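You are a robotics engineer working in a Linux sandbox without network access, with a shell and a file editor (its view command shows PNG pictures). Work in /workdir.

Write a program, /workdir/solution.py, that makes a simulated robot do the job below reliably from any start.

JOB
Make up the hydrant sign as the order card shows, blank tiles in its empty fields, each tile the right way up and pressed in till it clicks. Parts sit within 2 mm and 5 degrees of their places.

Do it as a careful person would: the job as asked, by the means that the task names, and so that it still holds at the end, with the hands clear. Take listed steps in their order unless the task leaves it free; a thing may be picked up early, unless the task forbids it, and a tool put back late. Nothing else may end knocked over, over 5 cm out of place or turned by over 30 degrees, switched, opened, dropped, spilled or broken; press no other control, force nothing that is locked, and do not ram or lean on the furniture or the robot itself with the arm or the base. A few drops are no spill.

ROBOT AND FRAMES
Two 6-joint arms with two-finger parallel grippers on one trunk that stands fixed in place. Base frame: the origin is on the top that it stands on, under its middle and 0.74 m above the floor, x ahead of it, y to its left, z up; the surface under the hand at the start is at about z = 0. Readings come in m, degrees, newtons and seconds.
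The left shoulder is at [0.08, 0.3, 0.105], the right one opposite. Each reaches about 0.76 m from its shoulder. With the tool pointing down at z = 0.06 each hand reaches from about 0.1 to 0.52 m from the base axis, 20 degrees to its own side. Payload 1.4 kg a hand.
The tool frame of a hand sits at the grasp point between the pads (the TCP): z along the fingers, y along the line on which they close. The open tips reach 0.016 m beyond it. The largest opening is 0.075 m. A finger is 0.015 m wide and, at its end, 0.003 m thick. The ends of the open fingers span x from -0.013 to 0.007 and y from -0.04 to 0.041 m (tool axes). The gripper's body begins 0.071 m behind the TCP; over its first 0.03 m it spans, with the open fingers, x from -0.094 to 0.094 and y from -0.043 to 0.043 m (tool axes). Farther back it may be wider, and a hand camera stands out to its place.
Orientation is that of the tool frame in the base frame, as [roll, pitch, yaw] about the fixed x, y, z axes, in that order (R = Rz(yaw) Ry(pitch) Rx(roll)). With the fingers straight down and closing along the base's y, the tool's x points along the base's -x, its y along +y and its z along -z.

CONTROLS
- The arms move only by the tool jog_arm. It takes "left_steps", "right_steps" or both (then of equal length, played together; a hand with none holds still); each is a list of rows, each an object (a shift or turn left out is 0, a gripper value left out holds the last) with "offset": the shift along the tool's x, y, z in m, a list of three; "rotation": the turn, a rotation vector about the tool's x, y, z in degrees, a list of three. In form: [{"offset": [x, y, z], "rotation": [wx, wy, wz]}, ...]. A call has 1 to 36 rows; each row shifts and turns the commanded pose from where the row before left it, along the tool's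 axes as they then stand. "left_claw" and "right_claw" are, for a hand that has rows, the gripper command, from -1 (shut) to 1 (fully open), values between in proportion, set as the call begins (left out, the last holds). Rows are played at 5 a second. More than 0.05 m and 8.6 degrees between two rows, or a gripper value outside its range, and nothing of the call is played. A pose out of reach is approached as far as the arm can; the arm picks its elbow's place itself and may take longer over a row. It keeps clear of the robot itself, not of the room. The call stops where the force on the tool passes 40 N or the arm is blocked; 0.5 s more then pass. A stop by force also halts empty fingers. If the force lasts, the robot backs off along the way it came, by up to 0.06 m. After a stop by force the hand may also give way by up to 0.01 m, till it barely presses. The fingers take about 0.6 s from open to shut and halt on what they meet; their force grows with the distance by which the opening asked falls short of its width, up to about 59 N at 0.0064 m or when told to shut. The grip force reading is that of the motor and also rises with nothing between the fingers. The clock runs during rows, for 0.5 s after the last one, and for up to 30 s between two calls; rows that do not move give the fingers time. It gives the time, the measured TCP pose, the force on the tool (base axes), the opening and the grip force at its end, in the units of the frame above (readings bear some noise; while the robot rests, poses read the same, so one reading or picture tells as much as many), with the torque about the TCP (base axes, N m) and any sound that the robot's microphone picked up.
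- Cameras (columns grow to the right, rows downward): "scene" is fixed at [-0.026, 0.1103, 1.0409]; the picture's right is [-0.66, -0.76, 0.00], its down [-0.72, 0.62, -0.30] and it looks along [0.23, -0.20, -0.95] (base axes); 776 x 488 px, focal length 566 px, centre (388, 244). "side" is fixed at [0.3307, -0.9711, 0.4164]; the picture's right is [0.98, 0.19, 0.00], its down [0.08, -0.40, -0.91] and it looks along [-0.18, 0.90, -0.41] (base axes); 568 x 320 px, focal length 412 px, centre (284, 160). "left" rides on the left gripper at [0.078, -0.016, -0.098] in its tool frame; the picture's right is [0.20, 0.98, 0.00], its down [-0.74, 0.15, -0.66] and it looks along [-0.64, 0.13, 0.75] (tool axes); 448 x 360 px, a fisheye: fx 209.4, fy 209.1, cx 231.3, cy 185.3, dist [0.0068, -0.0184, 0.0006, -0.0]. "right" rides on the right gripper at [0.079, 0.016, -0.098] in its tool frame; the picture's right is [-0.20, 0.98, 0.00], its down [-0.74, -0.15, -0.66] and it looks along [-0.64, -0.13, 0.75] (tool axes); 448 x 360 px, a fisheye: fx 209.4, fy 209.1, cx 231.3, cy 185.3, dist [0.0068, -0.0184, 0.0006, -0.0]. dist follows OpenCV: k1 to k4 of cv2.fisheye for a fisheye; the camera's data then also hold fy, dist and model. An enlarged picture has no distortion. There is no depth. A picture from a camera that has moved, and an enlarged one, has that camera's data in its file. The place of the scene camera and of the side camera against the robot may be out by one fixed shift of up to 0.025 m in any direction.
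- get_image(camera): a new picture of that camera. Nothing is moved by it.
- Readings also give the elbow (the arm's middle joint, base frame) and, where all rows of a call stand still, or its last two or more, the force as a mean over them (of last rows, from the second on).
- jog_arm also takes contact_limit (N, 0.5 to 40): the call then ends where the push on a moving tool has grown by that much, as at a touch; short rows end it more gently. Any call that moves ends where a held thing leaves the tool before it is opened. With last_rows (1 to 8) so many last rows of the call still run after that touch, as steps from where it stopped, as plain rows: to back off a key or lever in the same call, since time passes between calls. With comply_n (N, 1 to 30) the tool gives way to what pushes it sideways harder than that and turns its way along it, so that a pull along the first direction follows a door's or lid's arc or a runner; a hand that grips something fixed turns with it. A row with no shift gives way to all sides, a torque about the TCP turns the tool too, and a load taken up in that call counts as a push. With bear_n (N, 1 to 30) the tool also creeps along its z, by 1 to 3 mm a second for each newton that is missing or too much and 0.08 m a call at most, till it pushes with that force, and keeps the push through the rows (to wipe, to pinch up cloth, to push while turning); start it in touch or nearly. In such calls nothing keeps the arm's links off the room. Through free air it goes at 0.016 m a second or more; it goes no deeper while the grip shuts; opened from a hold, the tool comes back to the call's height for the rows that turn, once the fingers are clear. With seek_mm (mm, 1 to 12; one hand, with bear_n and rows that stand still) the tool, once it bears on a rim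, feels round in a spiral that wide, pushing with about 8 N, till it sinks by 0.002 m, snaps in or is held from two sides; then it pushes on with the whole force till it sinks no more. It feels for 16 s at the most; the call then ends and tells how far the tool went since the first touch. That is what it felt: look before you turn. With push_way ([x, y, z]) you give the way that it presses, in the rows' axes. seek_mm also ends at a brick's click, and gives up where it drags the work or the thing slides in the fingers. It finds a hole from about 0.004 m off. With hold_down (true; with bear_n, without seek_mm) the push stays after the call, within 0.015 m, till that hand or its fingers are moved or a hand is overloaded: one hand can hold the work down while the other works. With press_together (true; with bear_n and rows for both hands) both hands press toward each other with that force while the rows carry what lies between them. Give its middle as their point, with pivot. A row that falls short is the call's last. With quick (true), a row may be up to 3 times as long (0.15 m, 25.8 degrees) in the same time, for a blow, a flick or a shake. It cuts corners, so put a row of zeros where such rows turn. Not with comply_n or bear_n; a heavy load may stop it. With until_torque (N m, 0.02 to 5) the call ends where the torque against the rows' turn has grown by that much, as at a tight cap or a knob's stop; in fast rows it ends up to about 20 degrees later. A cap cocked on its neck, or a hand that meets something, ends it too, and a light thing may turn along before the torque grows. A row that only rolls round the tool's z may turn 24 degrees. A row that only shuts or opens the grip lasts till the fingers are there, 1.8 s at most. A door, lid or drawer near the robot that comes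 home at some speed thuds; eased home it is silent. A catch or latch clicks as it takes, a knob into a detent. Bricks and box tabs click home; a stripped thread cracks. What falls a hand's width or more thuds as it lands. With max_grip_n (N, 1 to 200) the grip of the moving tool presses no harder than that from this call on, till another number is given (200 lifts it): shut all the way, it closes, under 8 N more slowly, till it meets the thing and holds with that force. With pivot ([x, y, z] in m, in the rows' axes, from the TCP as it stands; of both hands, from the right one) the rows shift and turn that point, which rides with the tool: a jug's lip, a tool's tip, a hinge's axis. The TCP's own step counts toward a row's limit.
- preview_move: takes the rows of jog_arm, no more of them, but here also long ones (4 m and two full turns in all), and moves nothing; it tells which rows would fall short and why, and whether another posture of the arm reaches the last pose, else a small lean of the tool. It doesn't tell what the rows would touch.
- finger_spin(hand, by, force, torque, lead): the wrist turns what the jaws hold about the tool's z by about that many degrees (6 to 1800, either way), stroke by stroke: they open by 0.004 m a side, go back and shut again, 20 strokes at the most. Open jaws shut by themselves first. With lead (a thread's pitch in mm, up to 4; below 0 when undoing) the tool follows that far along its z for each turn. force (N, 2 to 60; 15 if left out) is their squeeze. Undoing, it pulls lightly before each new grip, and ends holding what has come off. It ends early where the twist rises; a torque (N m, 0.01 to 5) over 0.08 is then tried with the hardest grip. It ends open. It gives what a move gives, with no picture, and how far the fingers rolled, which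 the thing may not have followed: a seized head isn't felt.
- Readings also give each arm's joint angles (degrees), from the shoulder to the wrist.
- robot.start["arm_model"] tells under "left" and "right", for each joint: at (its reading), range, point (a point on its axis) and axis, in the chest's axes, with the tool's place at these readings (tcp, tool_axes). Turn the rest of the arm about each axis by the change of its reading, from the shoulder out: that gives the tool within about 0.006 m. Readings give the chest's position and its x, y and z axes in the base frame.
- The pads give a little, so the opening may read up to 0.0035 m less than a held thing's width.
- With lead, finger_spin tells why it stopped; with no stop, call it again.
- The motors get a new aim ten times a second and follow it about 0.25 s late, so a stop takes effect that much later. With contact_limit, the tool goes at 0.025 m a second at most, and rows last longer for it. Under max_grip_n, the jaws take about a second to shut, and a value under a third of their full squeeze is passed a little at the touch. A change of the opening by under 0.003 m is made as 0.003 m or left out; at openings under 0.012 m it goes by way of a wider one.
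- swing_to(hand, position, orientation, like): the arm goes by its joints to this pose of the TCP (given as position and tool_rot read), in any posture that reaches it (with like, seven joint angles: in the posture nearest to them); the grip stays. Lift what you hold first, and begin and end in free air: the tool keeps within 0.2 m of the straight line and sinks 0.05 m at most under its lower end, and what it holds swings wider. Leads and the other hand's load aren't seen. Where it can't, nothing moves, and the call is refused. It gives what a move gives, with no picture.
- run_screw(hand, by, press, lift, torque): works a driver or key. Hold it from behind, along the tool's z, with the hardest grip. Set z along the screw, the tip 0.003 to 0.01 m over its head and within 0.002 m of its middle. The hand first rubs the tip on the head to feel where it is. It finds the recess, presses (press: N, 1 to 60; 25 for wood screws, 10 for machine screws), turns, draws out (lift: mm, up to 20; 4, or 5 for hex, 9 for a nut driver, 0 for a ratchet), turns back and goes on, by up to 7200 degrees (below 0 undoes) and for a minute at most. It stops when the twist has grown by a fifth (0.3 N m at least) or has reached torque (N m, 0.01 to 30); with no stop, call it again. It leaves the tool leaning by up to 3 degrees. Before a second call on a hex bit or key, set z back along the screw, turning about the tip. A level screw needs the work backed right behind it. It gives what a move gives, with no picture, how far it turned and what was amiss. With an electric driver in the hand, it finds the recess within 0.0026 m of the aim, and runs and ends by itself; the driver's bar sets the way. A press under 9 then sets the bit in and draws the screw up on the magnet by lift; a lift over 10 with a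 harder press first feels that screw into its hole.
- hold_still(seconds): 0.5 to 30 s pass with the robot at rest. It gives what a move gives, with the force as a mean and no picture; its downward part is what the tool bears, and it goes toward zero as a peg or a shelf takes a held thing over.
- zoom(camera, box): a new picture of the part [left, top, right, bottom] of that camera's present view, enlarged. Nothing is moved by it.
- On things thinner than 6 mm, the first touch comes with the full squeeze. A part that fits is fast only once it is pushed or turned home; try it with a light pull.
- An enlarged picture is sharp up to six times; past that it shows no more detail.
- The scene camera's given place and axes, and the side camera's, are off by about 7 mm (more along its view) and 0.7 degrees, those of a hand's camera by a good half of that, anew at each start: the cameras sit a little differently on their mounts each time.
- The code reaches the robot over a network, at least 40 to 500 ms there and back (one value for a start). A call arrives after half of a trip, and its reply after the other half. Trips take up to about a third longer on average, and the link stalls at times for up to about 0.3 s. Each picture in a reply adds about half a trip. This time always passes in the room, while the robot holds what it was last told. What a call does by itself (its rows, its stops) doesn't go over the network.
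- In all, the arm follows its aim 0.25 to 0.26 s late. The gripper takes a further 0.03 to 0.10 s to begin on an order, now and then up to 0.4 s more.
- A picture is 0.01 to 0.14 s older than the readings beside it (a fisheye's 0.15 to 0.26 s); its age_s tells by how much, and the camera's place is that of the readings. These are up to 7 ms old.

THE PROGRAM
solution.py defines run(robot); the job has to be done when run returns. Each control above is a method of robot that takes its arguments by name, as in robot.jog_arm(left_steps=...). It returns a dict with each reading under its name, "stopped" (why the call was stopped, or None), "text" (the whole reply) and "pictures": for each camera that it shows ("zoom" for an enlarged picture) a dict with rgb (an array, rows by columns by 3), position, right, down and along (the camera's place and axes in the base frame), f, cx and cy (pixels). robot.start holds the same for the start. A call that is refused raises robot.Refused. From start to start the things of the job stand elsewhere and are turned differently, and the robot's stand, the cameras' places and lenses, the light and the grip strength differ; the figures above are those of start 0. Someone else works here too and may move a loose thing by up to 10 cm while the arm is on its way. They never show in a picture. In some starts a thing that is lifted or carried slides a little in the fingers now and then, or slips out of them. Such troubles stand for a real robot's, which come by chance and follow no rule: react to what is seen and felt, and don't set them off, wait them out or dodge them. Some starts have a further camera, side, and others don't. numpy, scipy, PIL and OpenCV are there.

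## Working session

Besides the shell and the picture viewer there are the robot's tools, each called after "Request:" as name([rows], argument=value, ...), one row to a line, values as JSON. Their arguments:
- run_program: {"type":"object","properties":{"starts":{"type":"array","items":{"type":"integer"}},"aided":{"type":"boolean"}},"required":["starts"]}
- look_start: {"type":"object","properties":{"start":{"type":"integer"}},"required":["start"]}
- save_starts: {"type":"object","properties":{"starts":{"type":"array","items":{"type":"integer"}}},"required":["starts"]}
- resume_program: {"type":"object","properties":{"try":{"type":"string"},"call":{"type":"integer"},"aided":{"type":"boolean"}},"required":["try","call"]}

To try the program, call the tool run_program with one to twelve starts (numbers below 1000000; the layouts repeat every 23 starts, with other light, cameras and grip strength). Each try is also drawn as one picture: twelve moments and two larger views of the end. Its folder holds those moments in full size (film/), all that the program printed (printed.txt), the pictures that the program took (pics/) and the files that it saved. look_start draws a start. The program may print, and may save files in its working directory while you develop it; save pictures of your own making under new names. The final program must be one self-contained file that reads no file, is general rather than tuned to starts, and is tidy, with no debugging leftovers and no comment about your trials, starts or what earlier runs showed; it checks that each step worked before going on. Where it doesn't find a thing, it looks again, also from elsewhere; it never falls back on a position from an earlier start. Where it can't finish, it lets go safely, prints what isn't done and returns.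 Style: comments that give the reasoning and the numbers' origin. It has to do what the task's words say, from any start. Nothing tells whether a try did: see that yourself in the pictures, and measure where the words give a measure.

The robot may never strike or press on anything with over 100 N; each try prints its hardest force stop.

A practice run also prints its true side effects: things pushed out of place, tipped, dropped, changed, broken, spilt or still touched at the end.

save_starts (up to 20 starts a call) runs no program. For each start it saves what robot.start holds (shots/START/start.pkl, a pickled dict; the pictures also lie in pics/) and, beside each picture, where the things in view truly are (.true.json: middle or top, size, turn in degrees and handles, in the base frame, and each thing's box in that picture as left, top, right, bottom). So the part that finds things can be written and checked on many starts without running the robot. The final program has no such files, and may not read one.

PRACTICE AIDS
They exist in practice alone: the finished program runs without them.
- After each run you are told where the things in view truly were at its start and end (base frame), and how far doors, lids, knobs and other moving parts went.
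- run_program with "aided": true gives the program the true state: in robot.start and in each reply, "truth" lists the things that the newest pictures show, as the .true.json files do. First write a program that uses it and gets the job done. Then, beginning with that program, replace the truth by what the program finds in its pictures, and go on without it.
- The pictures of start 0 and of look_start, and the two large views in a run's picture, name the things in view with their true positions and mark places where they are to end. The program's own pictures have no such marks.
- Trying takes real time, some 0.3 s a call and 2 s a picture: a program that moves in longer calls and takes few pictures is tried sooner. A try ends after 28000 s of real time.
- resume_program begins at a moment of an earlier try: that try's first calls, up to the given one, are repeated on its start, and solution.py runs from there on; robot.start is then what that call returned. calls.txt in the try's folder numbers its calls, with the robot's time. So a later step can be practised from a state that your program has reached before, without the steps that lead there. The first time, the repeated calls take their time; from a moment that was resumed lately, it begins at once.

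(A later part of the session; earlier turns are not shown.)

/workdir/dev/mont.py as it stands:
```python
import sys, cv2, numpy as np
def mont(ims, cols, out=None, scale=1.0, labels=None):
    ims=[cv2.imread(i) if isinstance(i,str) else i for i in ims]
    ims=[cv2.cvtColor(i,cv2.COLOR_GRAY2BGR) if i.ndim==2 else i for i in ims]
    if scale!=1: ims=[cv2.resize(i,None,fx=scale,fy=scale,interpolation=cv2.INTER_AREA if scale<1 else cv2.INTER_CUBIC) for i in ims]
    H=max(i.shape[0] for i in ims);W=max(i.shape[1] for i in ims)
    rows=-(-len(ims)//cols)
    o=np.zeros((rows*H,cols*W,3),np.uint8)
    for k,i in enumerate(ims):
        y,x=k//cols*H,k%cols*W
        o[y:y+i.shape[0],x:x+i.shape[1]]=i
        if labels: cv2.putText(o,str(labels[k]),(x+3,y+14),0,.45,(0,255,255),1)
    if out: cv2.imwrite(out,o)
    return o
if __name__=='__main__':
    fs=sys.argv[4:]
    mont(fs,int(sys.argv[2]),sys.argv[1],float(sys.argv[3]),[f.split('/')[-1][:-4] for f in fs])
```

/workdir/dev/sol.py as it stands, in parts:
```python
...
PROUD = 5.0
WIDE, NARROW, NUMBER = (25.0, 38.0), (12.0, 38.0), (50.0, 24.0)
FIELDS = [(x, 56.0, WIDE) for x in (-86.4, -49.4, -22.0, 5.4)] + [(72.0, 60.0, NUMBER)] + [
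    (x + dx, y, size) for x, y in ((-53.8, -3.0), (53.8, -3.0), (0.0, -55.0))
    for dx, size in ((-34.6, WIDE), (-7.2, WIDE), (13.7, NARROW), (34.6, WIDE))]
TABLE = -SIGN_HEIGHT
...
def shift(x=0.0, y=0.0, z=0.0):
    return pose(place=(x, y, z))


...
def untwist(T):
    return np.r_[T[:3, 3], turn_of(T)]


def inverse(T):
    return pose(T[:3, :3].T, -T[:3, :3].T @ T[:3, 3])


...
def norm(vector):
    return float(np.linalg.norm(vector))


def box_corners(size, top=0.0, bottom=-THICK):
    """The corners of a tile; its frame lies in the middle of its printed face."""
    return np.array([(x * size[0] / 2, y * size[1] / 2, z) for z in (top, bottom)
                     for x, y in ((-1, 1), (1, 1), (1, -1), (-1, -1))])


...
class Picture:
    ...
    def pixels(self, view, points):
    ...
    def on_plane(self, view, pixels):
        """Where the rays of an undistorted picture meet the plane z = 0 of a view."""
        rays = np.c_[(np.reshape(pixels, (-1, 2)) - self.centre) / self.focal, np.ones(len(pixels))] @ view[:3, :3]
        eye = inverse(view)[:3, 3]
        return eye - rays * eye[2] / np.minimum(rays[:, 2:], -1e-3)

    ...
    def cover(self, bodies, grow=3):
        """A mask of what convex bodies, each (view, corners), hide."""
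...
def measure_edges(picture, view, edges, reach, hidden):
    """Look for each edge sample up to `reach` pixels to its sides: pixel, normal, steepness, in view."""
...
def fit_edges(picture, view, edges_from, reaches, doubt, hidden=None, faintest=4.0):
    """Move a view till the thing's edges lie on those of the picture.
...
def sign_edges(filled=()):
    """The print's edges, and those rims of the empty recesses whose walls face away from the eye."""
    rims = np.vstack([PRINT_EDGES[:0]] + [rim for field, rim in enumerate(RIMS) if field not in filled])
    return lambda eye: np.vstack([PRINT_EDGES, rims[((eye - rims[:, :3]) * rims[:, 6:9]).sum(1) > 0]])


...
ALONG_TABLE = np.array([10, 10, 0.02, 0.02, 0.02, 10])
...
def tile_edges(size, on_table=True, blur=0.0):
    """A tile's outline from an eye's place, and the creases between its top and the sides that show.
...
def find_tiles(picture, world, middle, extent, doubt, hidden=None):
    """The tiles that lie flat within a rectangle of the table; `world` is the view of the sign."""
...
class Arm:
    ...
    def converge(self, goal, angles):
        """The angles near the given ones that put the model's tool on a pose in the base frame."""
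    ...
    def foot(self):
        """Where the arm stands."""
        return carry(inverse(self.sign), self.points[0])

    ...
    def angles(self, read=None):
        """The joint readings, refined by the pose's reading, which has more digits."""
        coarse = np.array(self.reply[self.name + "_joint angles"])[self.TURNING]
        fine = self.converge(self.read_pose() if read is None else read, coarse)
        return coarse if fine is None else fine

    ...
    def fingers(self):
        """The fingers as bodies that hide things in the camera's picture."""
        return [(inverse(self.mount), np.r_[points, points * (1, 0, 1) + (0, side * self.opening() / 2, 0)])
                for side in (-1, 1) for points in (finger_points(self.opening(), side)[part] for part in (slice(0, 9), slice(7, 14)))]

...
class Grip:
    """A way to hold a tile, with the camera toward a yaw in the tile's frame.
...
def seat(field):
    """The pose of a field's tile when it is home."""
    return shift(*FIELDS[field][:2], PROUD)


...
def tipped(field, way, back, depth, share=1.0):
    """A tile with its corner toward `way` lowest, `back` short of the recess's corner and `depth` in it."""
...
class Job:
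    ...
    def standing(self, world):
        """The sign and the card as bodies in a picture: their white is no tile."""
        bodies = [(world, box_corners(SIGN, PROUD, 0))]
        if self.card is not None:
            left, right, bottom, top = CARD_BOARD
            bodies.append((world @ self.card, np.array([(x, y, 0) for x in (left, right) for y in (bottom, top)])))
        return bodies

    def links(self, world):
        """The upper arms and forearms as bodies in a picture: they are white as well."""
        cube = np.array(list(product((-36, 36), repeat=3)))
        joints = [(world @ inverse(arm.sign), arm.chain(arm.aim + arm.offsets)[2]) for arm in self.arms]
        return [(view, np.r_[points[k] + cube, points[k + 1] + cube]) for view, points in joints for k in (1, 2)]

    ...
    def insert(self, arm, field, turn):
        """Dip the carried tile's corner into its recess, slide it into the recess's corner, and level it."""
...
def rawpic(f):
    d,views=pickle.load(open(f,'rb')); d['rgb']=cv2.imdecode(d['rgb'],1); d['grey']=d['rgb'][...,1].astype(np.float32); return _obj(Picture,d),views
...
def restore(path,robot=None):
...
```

View /tmp/m.jpg

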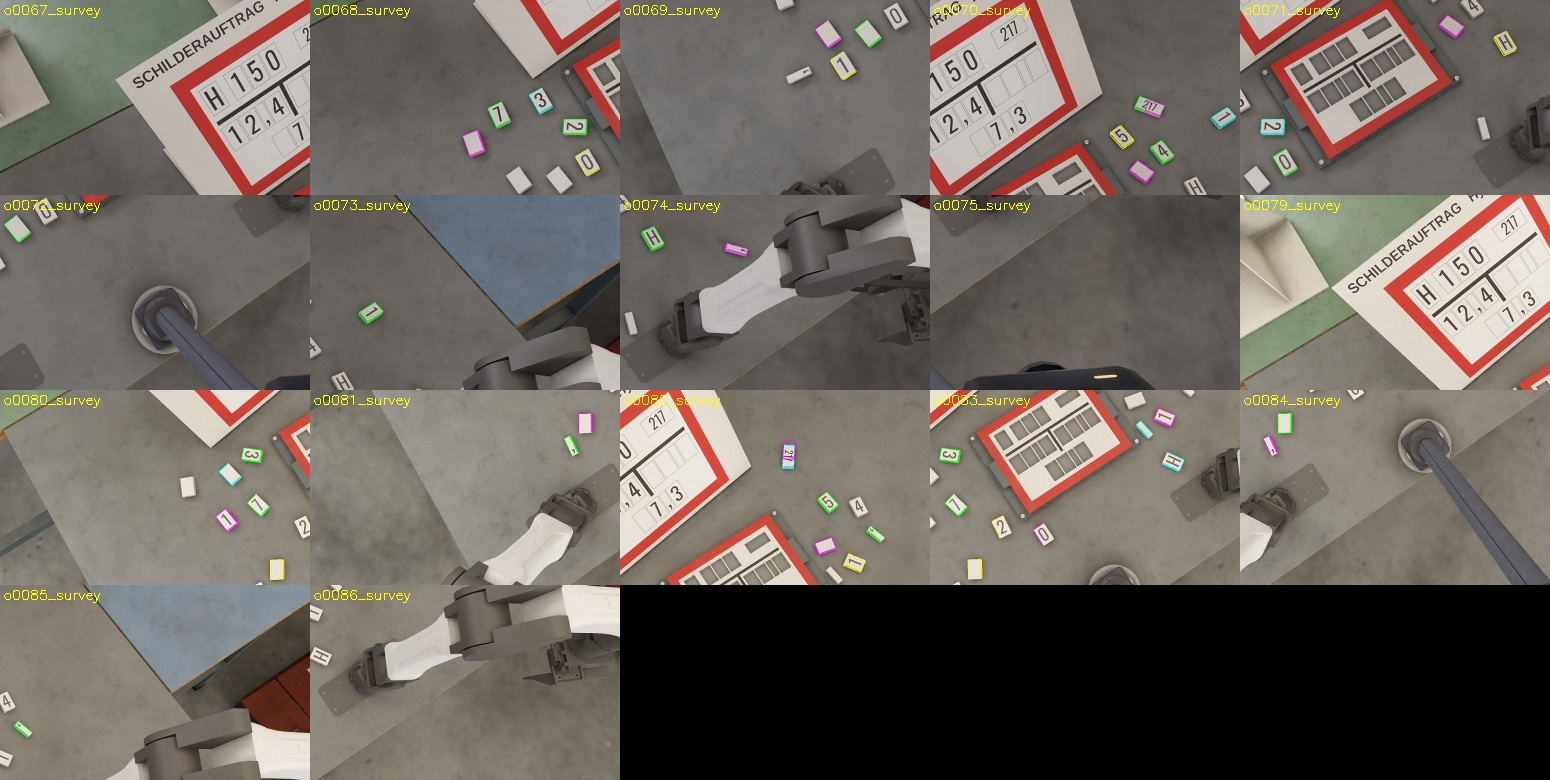

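```bash
cd /workdir; cat > dev/t8.py <<'E'
import sys,glob; sys.path.insert(0,'dev')
import sol
from sol import *
orig=sol.fit_tile
def spy(picture,guess,size,doubt,hidden,on_table=True):
    v,a=orig(picture,guess,size,doubt,hidden,on_table)
    p=inverse(job.scene_view)@v; g=inverse(job.scene_view)@guess
    print('   ',size,untwist(g)[[0,1,5]],'->',untwist(p)[[0,1,5]],round(a,2),'px',picture.pixels(v,np.zeros((1,3)))[0].round())
    return v,a
sol.fit_tile=spy
for s,ns in ((13,(69,71)),(6,(80,82))):
    job,_=restore(glob.glob(f'runs/021_start{s}/c*prep.pkl')[0])
    for n in ns:
        picture,_=rawpic(f'runs/021_start{s}/r{n:04d}_survey.pkl'); print(s,n)
        ground=picture.on_plane(job.scene_view@shift(z=TABLE),[(0,0),(picture.width,0),(0,picture.height),(picture.width,picture.height)])
        low,high=ground[:,:2].min(0),ground[:,:2].max(0)
        find_tiles(picture,job.scene_view,(low+high)/2,2*((high-low)//2),ALONG_TABLE,picture.cover(job.standing(job.scene_view)+job.links(job.scene_view)))
E
python3 dev/t8.py
```

```text
13 69
    (25.0, 38.0) [-242.38  -61.55    6.  ] -> [-241.99  -62.24    7.92] 1.0 px [619.  83.]
    (25.0, 38.0) [-298.38  -27.55    6.  ] -> [-297.67  -26.78    5.37] 1.0 px [519.  84.]
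    (25.0, 38.0) [-302.38  -87.55    6.  ] -> [-301.27  -87.88    2.1 ] 0.8 px [558. 165.]
    (12.0, 38.0) [-368.38  -61.55   84.  ] -> [-368.22  -60.52   83.54] 0.51 px [445. 186.]
13 71
    (25.0, 38.0) [-187.85  -61.07    0.  ] -> [-188.71  -62.84   -0.74] 0.8 px [112. 405.]
    (25.0, 38.0) [190.15  -7.07  18.  ] -> [190.04  -7.01  18.08] 0.86 px [529.  63.]
    (25.0, 38.0) [252.15 -87.07 174.  ] -> [252.02 -87.27 172.36] 0.86 px [663. 106.]
    (25.0, 38.0) [-173.85    2.93   54.  ] -> [-175.76    3.39   56.8 ] 1.0 px [ 80. 315.]
    (12.0, 38.0) [ 124.15 -195.07  162.  ] -> [ 124.19 -195.72  159.21] 0.55 px [609. 320.]
6 80
    (25.0, 38.0) [-305.74    7.16    6.  ] -> [-305.53    6.85    6.81] 0.82 px [566. 325.]
    (25.0, 38.0) [-273.74 -130.84  150.  ] -> [-273.76 -131.07  148.51] 0.8 px [691. 448.]
    (25.0, 38.0) [-237.74   -0.84   12.  ] -> [-237.73   -1.78   13.42] 0.8 px [645. 287.]
    (25.0, 38.0) [-195.74   93.16   48.  ] -> [-194.56   93.08   48.13] 0.71 px [630. 162.]
    (25.0, 38.0) [-335.74  109.16  156.  ] -> [-336.51  109.08  156.49] 0.9 px [468. 241.]
    (25.0, 38.0) [-251.74   83.16   12.  ] -> [-252.39   84.08   10.59] 1.0 px [574. 209.]
6 82
    (25.0, 38.0) [245.61  54.26   6.  ] -> [247.18  54.52   5.42] 0.72 px [520. 278.]
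    (25.0, 38.0) [185.61 -21.74  78.  ] -> [186.37 -22.    77.36] 0.87 px [513. 389.]
    (25.0, 38.0) [293.61  10.26 174.  ] -> [294.83  10.16 171.83] 0.73 px [597. 290.]
    (25.0, 38.0) [215.61 -85.74  30.  ] -> [216.16 -85.68  32.33] 1.0 px [586. 430.]
    (12.0, 38.0) [289.61 -59.74  12.  ] -> [288.95 -59.52  14.55] 1.0 px [639. 359.]
    (50.0, 24.0) [237.61 188.26  54.  ] -> [236.62 188.04  52.7 ] 1.0 px [421. 164.]
    (25.0, 38.0) [225.61 174.26 144.  ] -> [227.89 176.53 142.95] 0.57 px [420. 179.]
```

```bash
cd /workdir; cat > dev/t8.py <<'E'
import sys,glob; sys.path.insert(0,'dev')
import sol
from sol import *
orig=sol.fit_tile; out=[]
def spy(picture,guess,size,doubt,hidden,on_table=True):
    v,a=orig(picture,guess,size,doubt,hidden,on_table)
    if a<0.85:
        c=picture.pixels(v,np.zeros((1,3)))[0].round().astype(int); k=5;h=36
        im=cv2.resize(cv2.getRectSubPix(picture.rgb[...,::-1].copy(),(2*h+1,2*h+1),tuple(c.astype(float))),None,fx=k,fy=k,interpolation=cv2.INTER_CUBIC)
        pixel=norm(guess[:3,3])/picture.focal[0]
        e=tile_edges(size,True,3.5*pixel)(inverse(v)[:3,3])
        f,n,st,vis=measure_edges(picture,v,e,1.5,hidden)
        for u,w,s_ in zip(picture.pixels(v,e[:,:3])[::2],f[::2],st[::2]):
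            cv2.circle(im,tuple((((u-c+h)+.5)*k).astype(int).tolist()),1,(0,255,0),-1)
            if s_>4: cv2.circle(im,tuple((((w-c+h)+.5)*k).astype(int).tolist()),1,(0,0,255),-1)
        cv2.putText(im,f'{a:.2f} {pixel:.2f}',(5,20),0,0.7,(0,255,255),2); out.append(im)
    return v,a
sol.fit_tile=spy
for s,ns in ((13,(69,71)),(6,(80,82))):
    job,_=restore(glob.glob(f'runs/021_start{s}/c*prep.pkl')[0])
    for n in ns:
        picture,_=rawpic(f'runs/021_start{s}/r{n:04d}_survey.pkl')
        ground=picture.on_plane(job.scene_view@shift(z=TABLE),[(0,0),(picture.width,0),(0,picture.height),(picture.width,picture.height)])
        low,high=ground[:,:2].min(0),ground[:,:2].max(0)
        find_tiles(picture,job.scene_view,(low+high)/2,2*((high-low)//2),ALONG_TABLE,picture.cover(job.standing(job.scene_view)+job.links(job.scene_view)))
out+=[out[0]*0]*(-len(out)%4)
cv2.imwrite('/tmp/m.jpg',np.vstack([np.hstack(out[i:i+4]) for i in range(0,len(out),4)]))
E
python3 dev/t8.py
```

```text
(no output)
```

View /tmp/m.jpg

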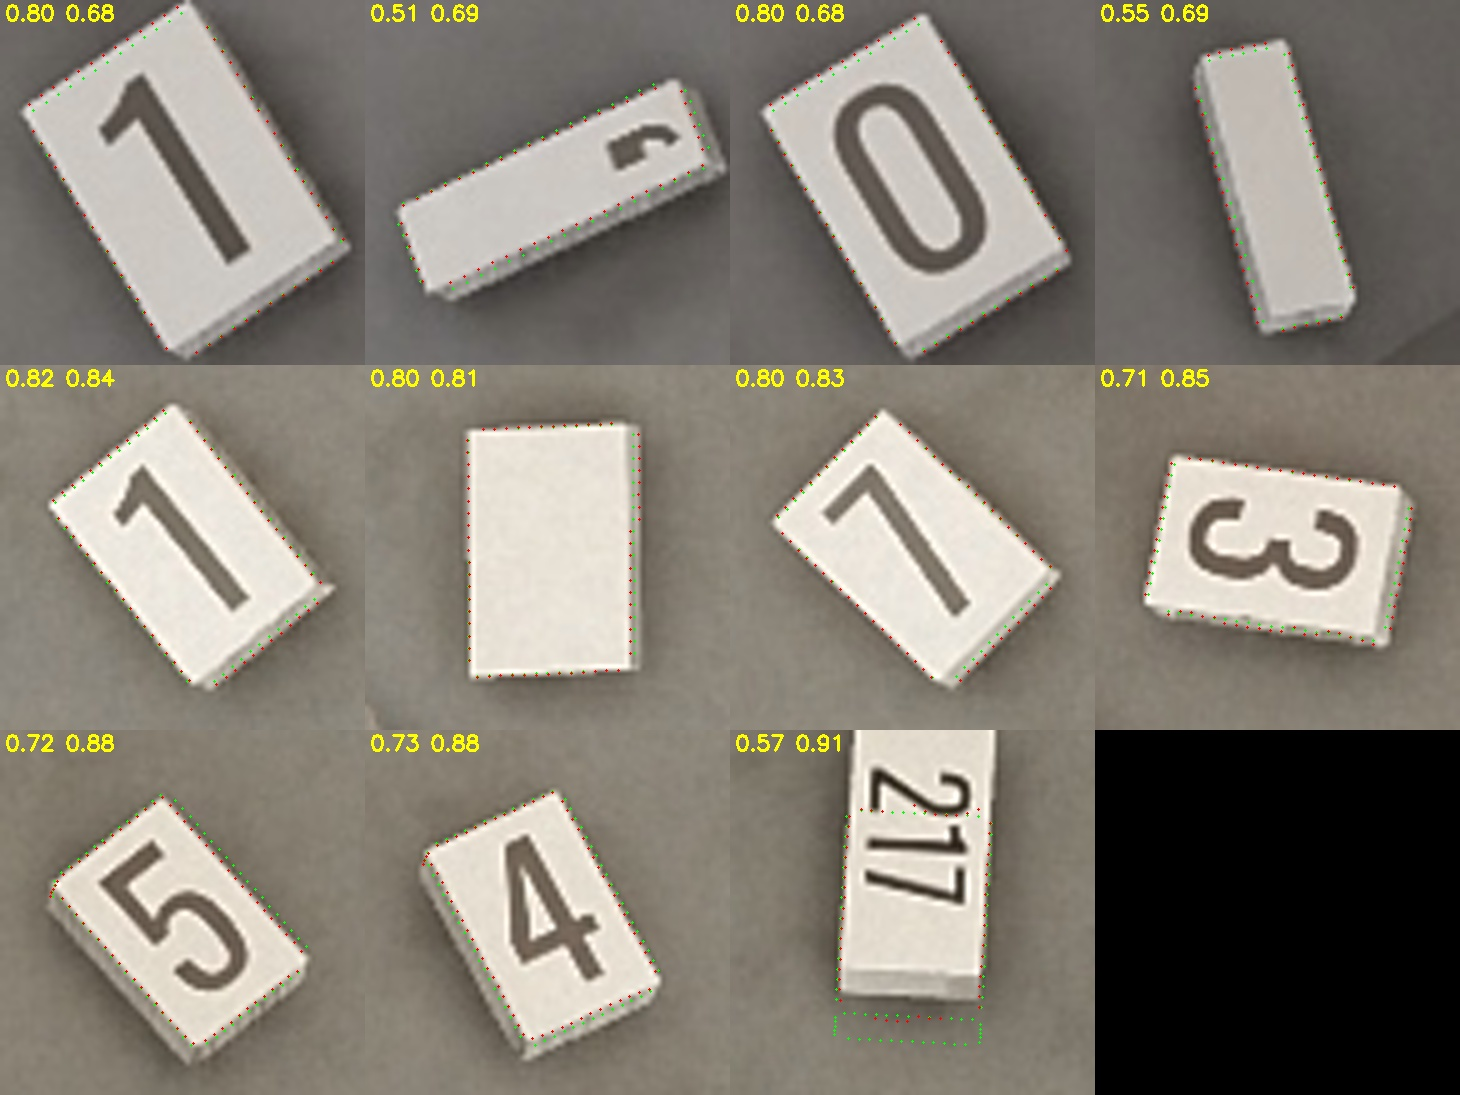

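```bash
cd /workdir; cat > dev/t7.py <<'E'
import sys,glob; sys.path.insert(0,'dev')
from sol import *
for f in ('runs/021_start0/c0266_trouble.pkl','runs/021_start13/c0172_trouble.pkl'):
    job,_=restore(f); arm=job.arms[1]; print(arm.angles(), arm.foot(), job.reached)
    tool=Grip(NARROW,180).tool
    for way in product((1,-1),repeat=2):
        for share in (1,0):
            t=tipped(15,np.array(way),0,0,share)@tool
            a=arm.converge(arm.sign@t,arm.aim+arm.offsets); print(way,share,None if a is None else a-arm.offsets)
E
python3 dev/t7.py | cut -c1-400
```

```text
[ 24.97  -4.75 129.84  54.94  81.11 115.6 ] [ 178.3  -260.57   47.57] {('left', 7, 180): [], ('left', 15, 180): [], ('left', 7, 0): [], ('left', 15, 0): [], ('right', 7, 180): [], ('right', 15, 180): [(1, 1)], ('right', 7, 0): [(1, 1), (1, -1), (-1, 1), (-1, -1)], ('right', 15, 0): [(1, 1), (1, -1), (-1, 1), (-1, -1)], ('left', 2, 180): [], ('left', 2, 0): [], ('right', 2, 180): [], ('right', 2, 0
(1, 1) 1 [ 22.32  -4.1  131.43  52.23  79.33 112.98]
(1, 1) 0 [ 30.77  -3.52 128.62  55.32  90.31 121.35]
(1, -1) 1 [ 24.44 -10.49 137.04  46.52  82.1  115.55]
(1, -1) 0 [ 30.77  -3.52 128.62  55.32  90.31 121.35]
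(-1, 1) 1 [ 36.06   4.61 118.99  65.68  96.88 127.14]
(-1, 1) 0 [ 30.77  -3.52 128.62  55.32  90.31 121.35]
(-1, -1) 1 [ 39.02  -0.55 124.18  60.81 100.58 129.96]
(-1, -1) 0 [ 30.77  -3.52 128.62  55.32  90.31 121.35]
[ 23.95  -1.93 127.02  58.29  80.39 112.12] [ 179.73 -270.96   47.98] {('left', 2, 0): [], ('left', 2, 180): [], ('right', 2, 0): [(1, 1), (1, -1), (-1, 1), (-1, -1)], ('right', 2, 180): [(1, 1), (1, -1)], ('left', 4, 180): [], ('left', 4, 0): [], ('right', 4, 180): [(1, 1), (1, -1), (-1, 1), (-1, -1)], ('right', 4, 0): [(1, 1), (1, -1), (-1, 1), (-1, -1)], ('left', 1, 0): [], ('left', 1, 180): []
(1, 1) 1 [ 21.13  -1.68 129.35  54.79  77.91 109.84]
(1, 1) 0 [ 29.25  -1.26 126.66  57.8   88.9  117.9 ]
(1, -1) 1 [ 23.11  -7.96 135.15  48.76  80.59 112.27]
(1, -1) 0 [ 29.25  -1.26 126.66  57.8   88.9  117.9 ]
(-1, 1) 1 [ 34.45   6.65 116.93  68.36  95.62 123.61]
(-1, 1) 0 [ 29.25  -1.26 126.66  57.8   88.9  117.9 ]
(-1, -1) 1 [ 37.24   1.46 122.35  63.19  99.24 126.23]
(-1, -1) 0 [ 29.25  -1.26 126.66  57.8   88.9  117.9 ]
```

```bash
cd /workdir; sed -n '/^\[193/,/^\[230/p' runs/021_start13/out.txt | grep -E "near|seen|PLAN" | cut -c1-170; sed -n '/^\[193/,/^\[230/p' runs/021_start13/out.txt | grep creep | cut -c1-250 | head -5;  sed -n '/^\[522/,/^\[543/p' runs/021_start19/out.txt | grep -v creep | cut -c1-170; python3 dev/mont.py /tmp/m.jpg 3 1 $(ls runs/021_start19/o05[34]*_locate.jpg | tail -3)
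```

```text
[193 305s] PLAN left (12.0, 38.0) [   4.63 -156.47   -7.3     0.     -0.    178.11] 90 [ 0.  0. 90.] [   3.46 -156.56   -7.3     0.      0.      0.  ]
[200 326s] seen 1.0 [-1.39  0.68  2.22 -0.01  0.01  0.63] 0.04 rise -12.15
[202 330s] near 0.0 0.89 place [   5.12 -155.55  -11.51   -0.01   -0.01  178.72] off [-0.95  3.13  6.4   0.06  0.13 -0.06]
[205 334s] near -1.92 0.89 place [   4.45 -153.67  -11.82   -0.01   -0.01  178.89] off [-0.62  1.65  3.51  0.33 -0.16 -0.02]
[208 338s] near -2.0 0.89 place [   4.68 -154.08  -10.82   -0.02   -0.02  178.84] off [ 2.26  0.01  2.8   0.44 -0.44  0.23]
[211 342s] near -2.0 0.9 place [   4.46 -155.46  -11.07   -0.03   -0.02  179.23] off [ 1.4  -0.17  2.84  0.45 -0.45 -0.33]
[214 346s] near -2.0 0.89 place [   2.96 -156.48  -10.44   -0.04   -0.03  179.52] off [ 2.7   0.37  2.3   0.44 -0.44 -0.24]
[217 350s] near -2.0 0.88 place [   3.36 -157.02  -10.41   -0.05   -0.05  179.46] off [ 3.44  1.81  1.98  0.37 -0.3   0.12]
[220 354s] near -2.0 0.86 place [   2.55 -156.59  -10.76   -0.06   -0.06  179.67] off [-1.78  1.47  2.49  0.09  0.15 -0.12]
[223 359s] near -2.0 0.88 place [   2.13 -154.46  -11.26    0.06    0.05 -179.89] off [ 1.13  2.23  2.95  0.34 -0.3  -0.07]
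[226 363s] near -2.0 0.88 place [   2.03 -154.43  -11.4     0.06    0.05 -179.89] off [ 1.34  2.21  3.04  0.42 -0.2   0.15]
[229 367s] near -2.0 0.89 place [   1.92 -154.46  -11.1     0.07    0.05 -179.91] off [ 2.26  1.04  2.6   0.7  -0.22  0.17]
[201 330s] creep [72.11 41.   61.99 74.77 90.75 71.87] move [ 0.15  1.78  6.54 -7.8   0.18  0.97] used [ 0.3   0.54  0.48 -0.36  0.18  0.3 ] lag [ 0.11  0.83  0.04 -0.09  0.21  0.22] miss [ 1.67  0.11 -0.23  0.12 -0.02  0.11]
[204 334s] creep [72.13 42.47 67.45 68.87 90.88 72.71] move [-0.1   0.59  2.53 -3.63  0.04 -0.13] used [-0.3   0.66  0.3  -0.25  0.   -0.3 ] lag [-0.17  0.65  1.48 -1.67  0.23 -0.29] miss [-0.3   0.18 -5.26 -0.16  0.31 -0.13]
[207 338s] creep [71.9  42.96 66.98 69.4  90.74 72.5 ] move [-0.14  0.07  3.12 -4.27  0.18 -0.01] used [-0.3   0.    0.66 -0.51  0.18 -0.  ] lag [-0.14  0.22  1.56 -2.21  0.42 -0.01] miss [ 0.31  2.2  -5.91 -0.45  0.42 -0.17]
[210 342s] creep [71.78 42.73 67.06 69.56 90.74 72.47] move [ 0.05  0.28  2.85 -4.21  0.19  0.03] used [ 0.    0.65  0.88 -0.67  0.18  0.  ] lag [-0.01  0.76  1.68 -2.15  0.42 -0.02] miss [ 1.44  1.71 -4.6  -0.46  0.42 -0.01]
[213 346s] creep [71.9  42.73 67.73 69.2  90.74 73.  ] move [ 0.08  0.05  2.63 -4.09  0.19  0.03] used [ 0.    0.    1.01 -0.76  0.18  0.  ] lag [ 0.09  0.82  0.73 -1.8   0.44  0.06] miss [ 1.54  4.13 -5.24 -0.37  0.41 -0.03]
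[522 814s] checkpoint set11
[522 814s] PLAN right (25.0, 38.0) [-315.14  -34.68   -7.3     0.      0.     45.2 ] 0 [0. 0. 0.] (5, 180)
[528 824s] seen 1.0 [3.28 7.83 5.01 0.   0.04 0.84] 0.04 rise -0.07
[530 828s] near 0.0 0.79 place [-318.1   -25.72   -2.83   -0.04    0.1    45.92] off [ 0.16 -1.54 -1.46 -0.38 -0.2   0.24]
[533 831s] near 0.44 0.79 place [-318.    -25.65   -2.8    -0.06    0.16   45.86] off [ 0.77  0.24  0.74  0.07 -0.11 -0.09]
[536 835s] held 0.93 37.0 [ -1.1    0.19 -11.51   0.11   1.79   0.08] moved [-0.33  0.19  0.62  0.11  1.68  0.08]
[541 850s] locate 0.82 0 [ 1.17  0.54 -0.28  0.04  0.13  0.24] F [-0.3   0.08  0.3 ]
[541 850s] held 0.95 37.0 [ -1.08   0.21 -11.48   0.12   2.08   0.08] moved [0.01 0.02 0.03 0.01 0.29 0.01]
[541 850s] hover [ 1.05 -0.33 -1.23 -0.3  -0.34  0.03]
[543 857s] locate 0.73 6 [ 0.76 -2.32  0.52  1.39  2.22  0.16] F [4.18 4.32 6.9 ]
```

View /tmp/m.jpg

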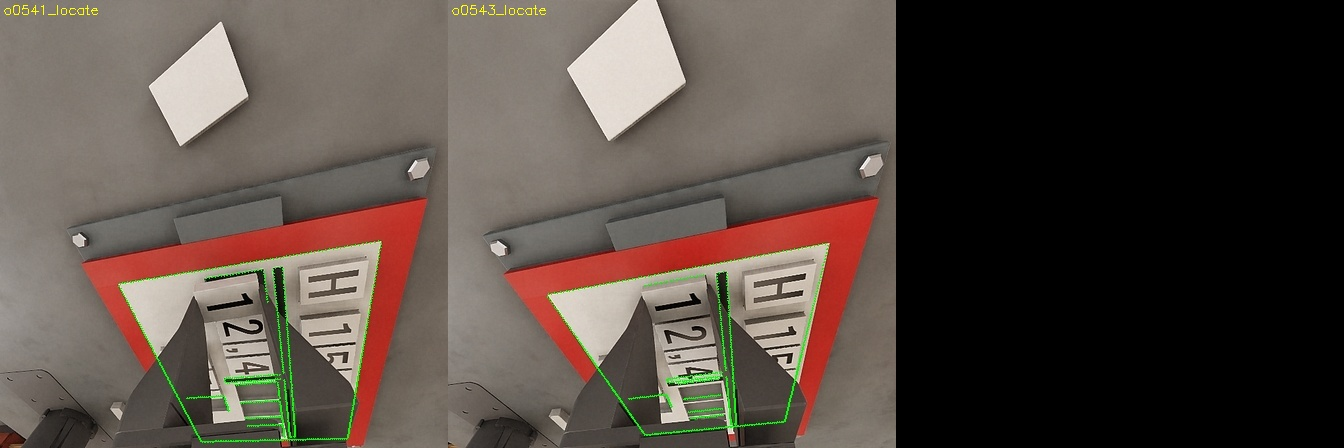

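```bash
cd /workdir; python3 dev/mont.py /tmp/m.jpg 3 1 runs/021_start13/o0200_tiles.jpg runs/021_start13/o0202_near.jpg runs/021_start13/o0208_near.jpg; python3 - <<'E'
import cv2
a=cv2.imread('/tmp/m.jpg'); b=cv2.imread('/workdir/runs/021_start13/o0208_near.jpg'); h,w=b.shape[:2]
b=cv2.resize(b[60:300,104:344],None,fx=2.8,fy=2.8,interpolation=cv2.INTER_CUBIC)
c=cv2.imread('/workdir/runs/021_start19/o0543_locate.jpg'); c=cv2.resize(c[208:448,90:400],None,fx=2.8,fy=2.8,interpolation=cv2.INTER_CUBIC)
import numpy as np
cv2.imwrite('/tmp/m.jpg',np.hstack([b,c]))
E
```

```text
(no output)
```

View /tmp/m.jpg

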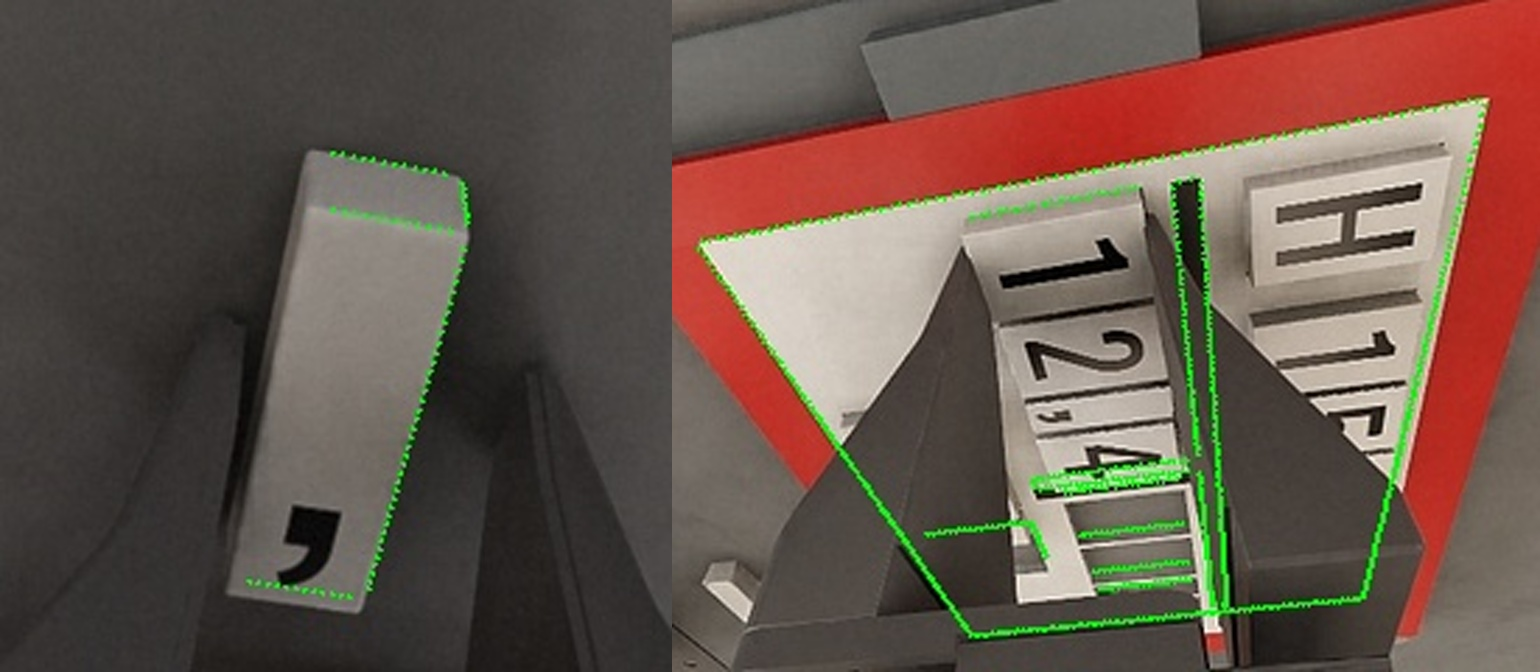

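```bash
cd /workdir; cat > dev/t9.py <<'E'
import sys,glob; sys.path.insert(0,'dev')
from sol import *
job,_=restore('runs/021_start19/c0543_trouble.pkl'); arm=job.arms[1]; out=[]
for n in (541,543):
    picture,views=rawpic(f'runs/021_start19/r{n:04d}_locate.pkl')
    angles=arm.angles(picture.camera@inverse(arm.given_mount)); world=inverse(arm.tool(angles)@arm.mount)
    bodies=[(inverse(arm.mount)@job.carried[1],box_corners(job.carried[0].size))]
    for rise in (0,3,6):
        guess=world@shift(z=-rise)
        tiles=[(guess@seat(f),box_corners(np.add(FIELDS[f][2],3),1.5,-PROUD)) for f in job.filled]
        hidden=picture.cover(arm.fingers()+bodies+tiles,4)
        view,a=fit_edges(picture,guess,sign_edges(job.filled),(9,5,3,2),np.array([10,10,10,1,1,1]),hidden)
        print(n,rise,a,untwist(inverse(inverse(arm.mount@view))@arm.tool(angles)))
        if rise==0:
            e=sign_edges(job.filled)(inverse(view)[:3,3]); f,nn,st,vis=measure_edges(picture,view,e,2,hidden); u=picture.pixels(view,e[:,:3])
            ok=(st>4)&(np.abs(((u-f)*nn).sum(1))<0.8); k=2.5
            im=cv2.resize(picture.rgb[...,::-1].copy(),None,fx=k,fy=k,interpolation=cv2.INTER_CUBIC)
            for p,o in zip(u[vis],ok[vis]): cv2.circle(im,tuple(((p+.5)*k).astype(int).tolist()),2,(0,255,0) if o else (255,0,255),-1)
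            out.append(im[int(200*k):,int(90*k):int(400*k)])
cv2.imwrite('/tmp/m.jpg',np.hstack(out))
E
python3 dev/t9.py; grep -h " locate " runs/02[01]*/out.txt | awk '{print $4}' | sort -n | awk '{a[NR]=$1} END{print NR, a[1],a[2],a[3],a[5],a[10],a[int(NR/10)],a[int(NR/2)]}'
```

```text
541 0 0.8190045248868778 [ 1.17  0.54 -0.28  0.04  0.13  0.24]
541 3 0.7692307692307693 [ 0.2   0.41 -0.75 -0.09  3.21 -0.04]
541 6 0.7222222222222222 [ 0.28  0.22 -0.9  -0.37  3.2  -0.22]
543 0 0.725 [ 0.78 -2.32  0.49  1.37  2.21  0.14]
543 3 0.725 [ 0.77 -2.32  0.51  1.39  2.2   0.15]
543 6 0.735 [ 0.76 -2.31  0.52  1.39  2.21  0.16]
308 0.73 0.82 0.89 0.9 0.96 1.0 1.0
```

View /tmp/m.jpg

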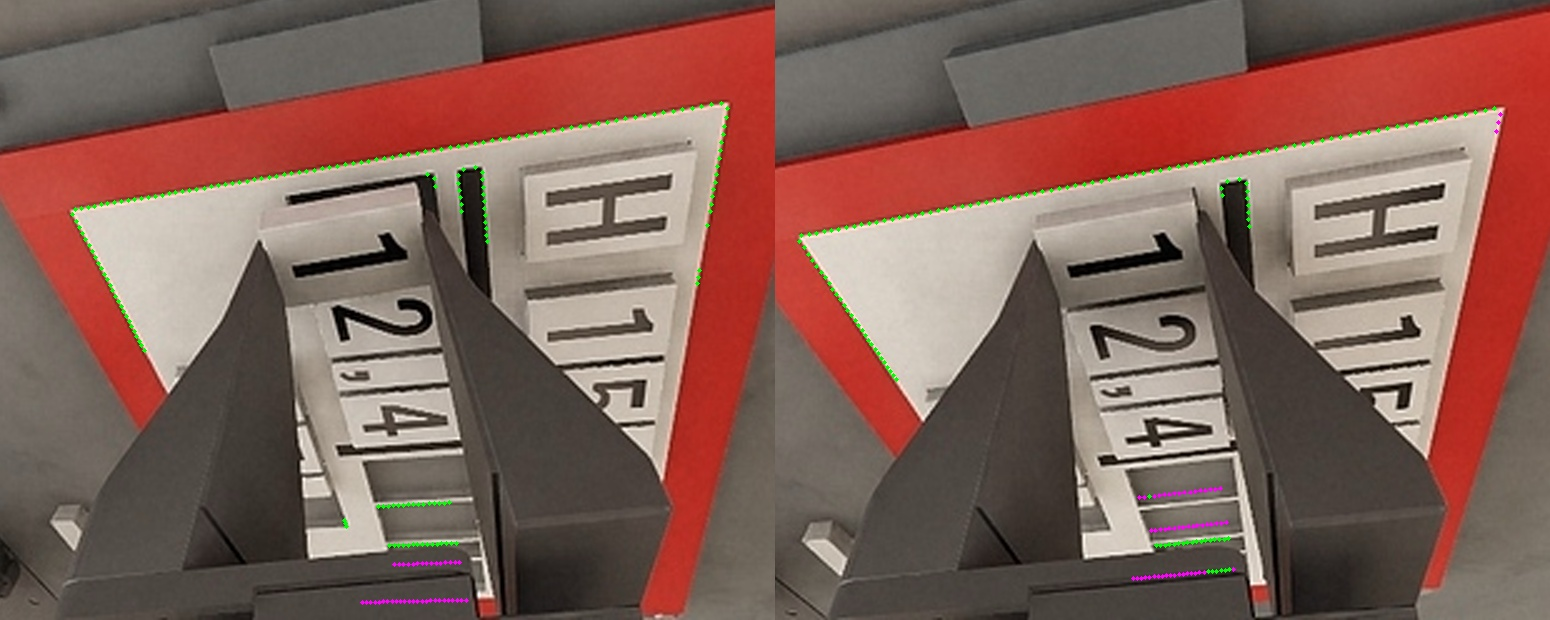

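```bash
cd /workdir; cat > dev/t9.py <<'E'
import sys,glob,re; sys.path.insert(0,'dev')
from sol import *
job,_=restore('runs/021_start19/c0543_trouble.pkl'); arm=job.arms[1]
picture,views=rawpic(f'runs/021_start19/r0543_locate.pkl')
for px in ([(1150-775)/2.5+90,548/2.5+200],[(1230-775)/2.5+90,542/2.5+200]):
    ray=arm.mount[:3,:3]@np.r_[(px-picture.centre)/picture.focal,1]; o=arm.mount[:3,3]
    print([ (o+ray*(z-o[2])/ray[2]).round() for z in (-71,-60,-50,-44)])
ims=[]
fs=sorted(glob.glob('runs/021_start6/r*_locate.pkl'))
for f in fs[:8]:
    p,_=rawpic(f); ims.append(p.rgb[300:,:,::-1])
cv2.imwrite('/tmp/m.jpg',np.vstack([np.hstack(ims[i:i+4]) for i in (0,4)]))
E
python3 dev/t9.py
```

```text
[array([ 24.,   7., -71.]), array([  0.,   3., -60.]), array([-21.,   0., -50.]), array([-34.,  -2., -44.])]
[array([ 24.,  15., -71.]), array([ -0.,  15., -60.]), array([-22.,  15., -50.]), array([-35.,  15., -44.])]
```

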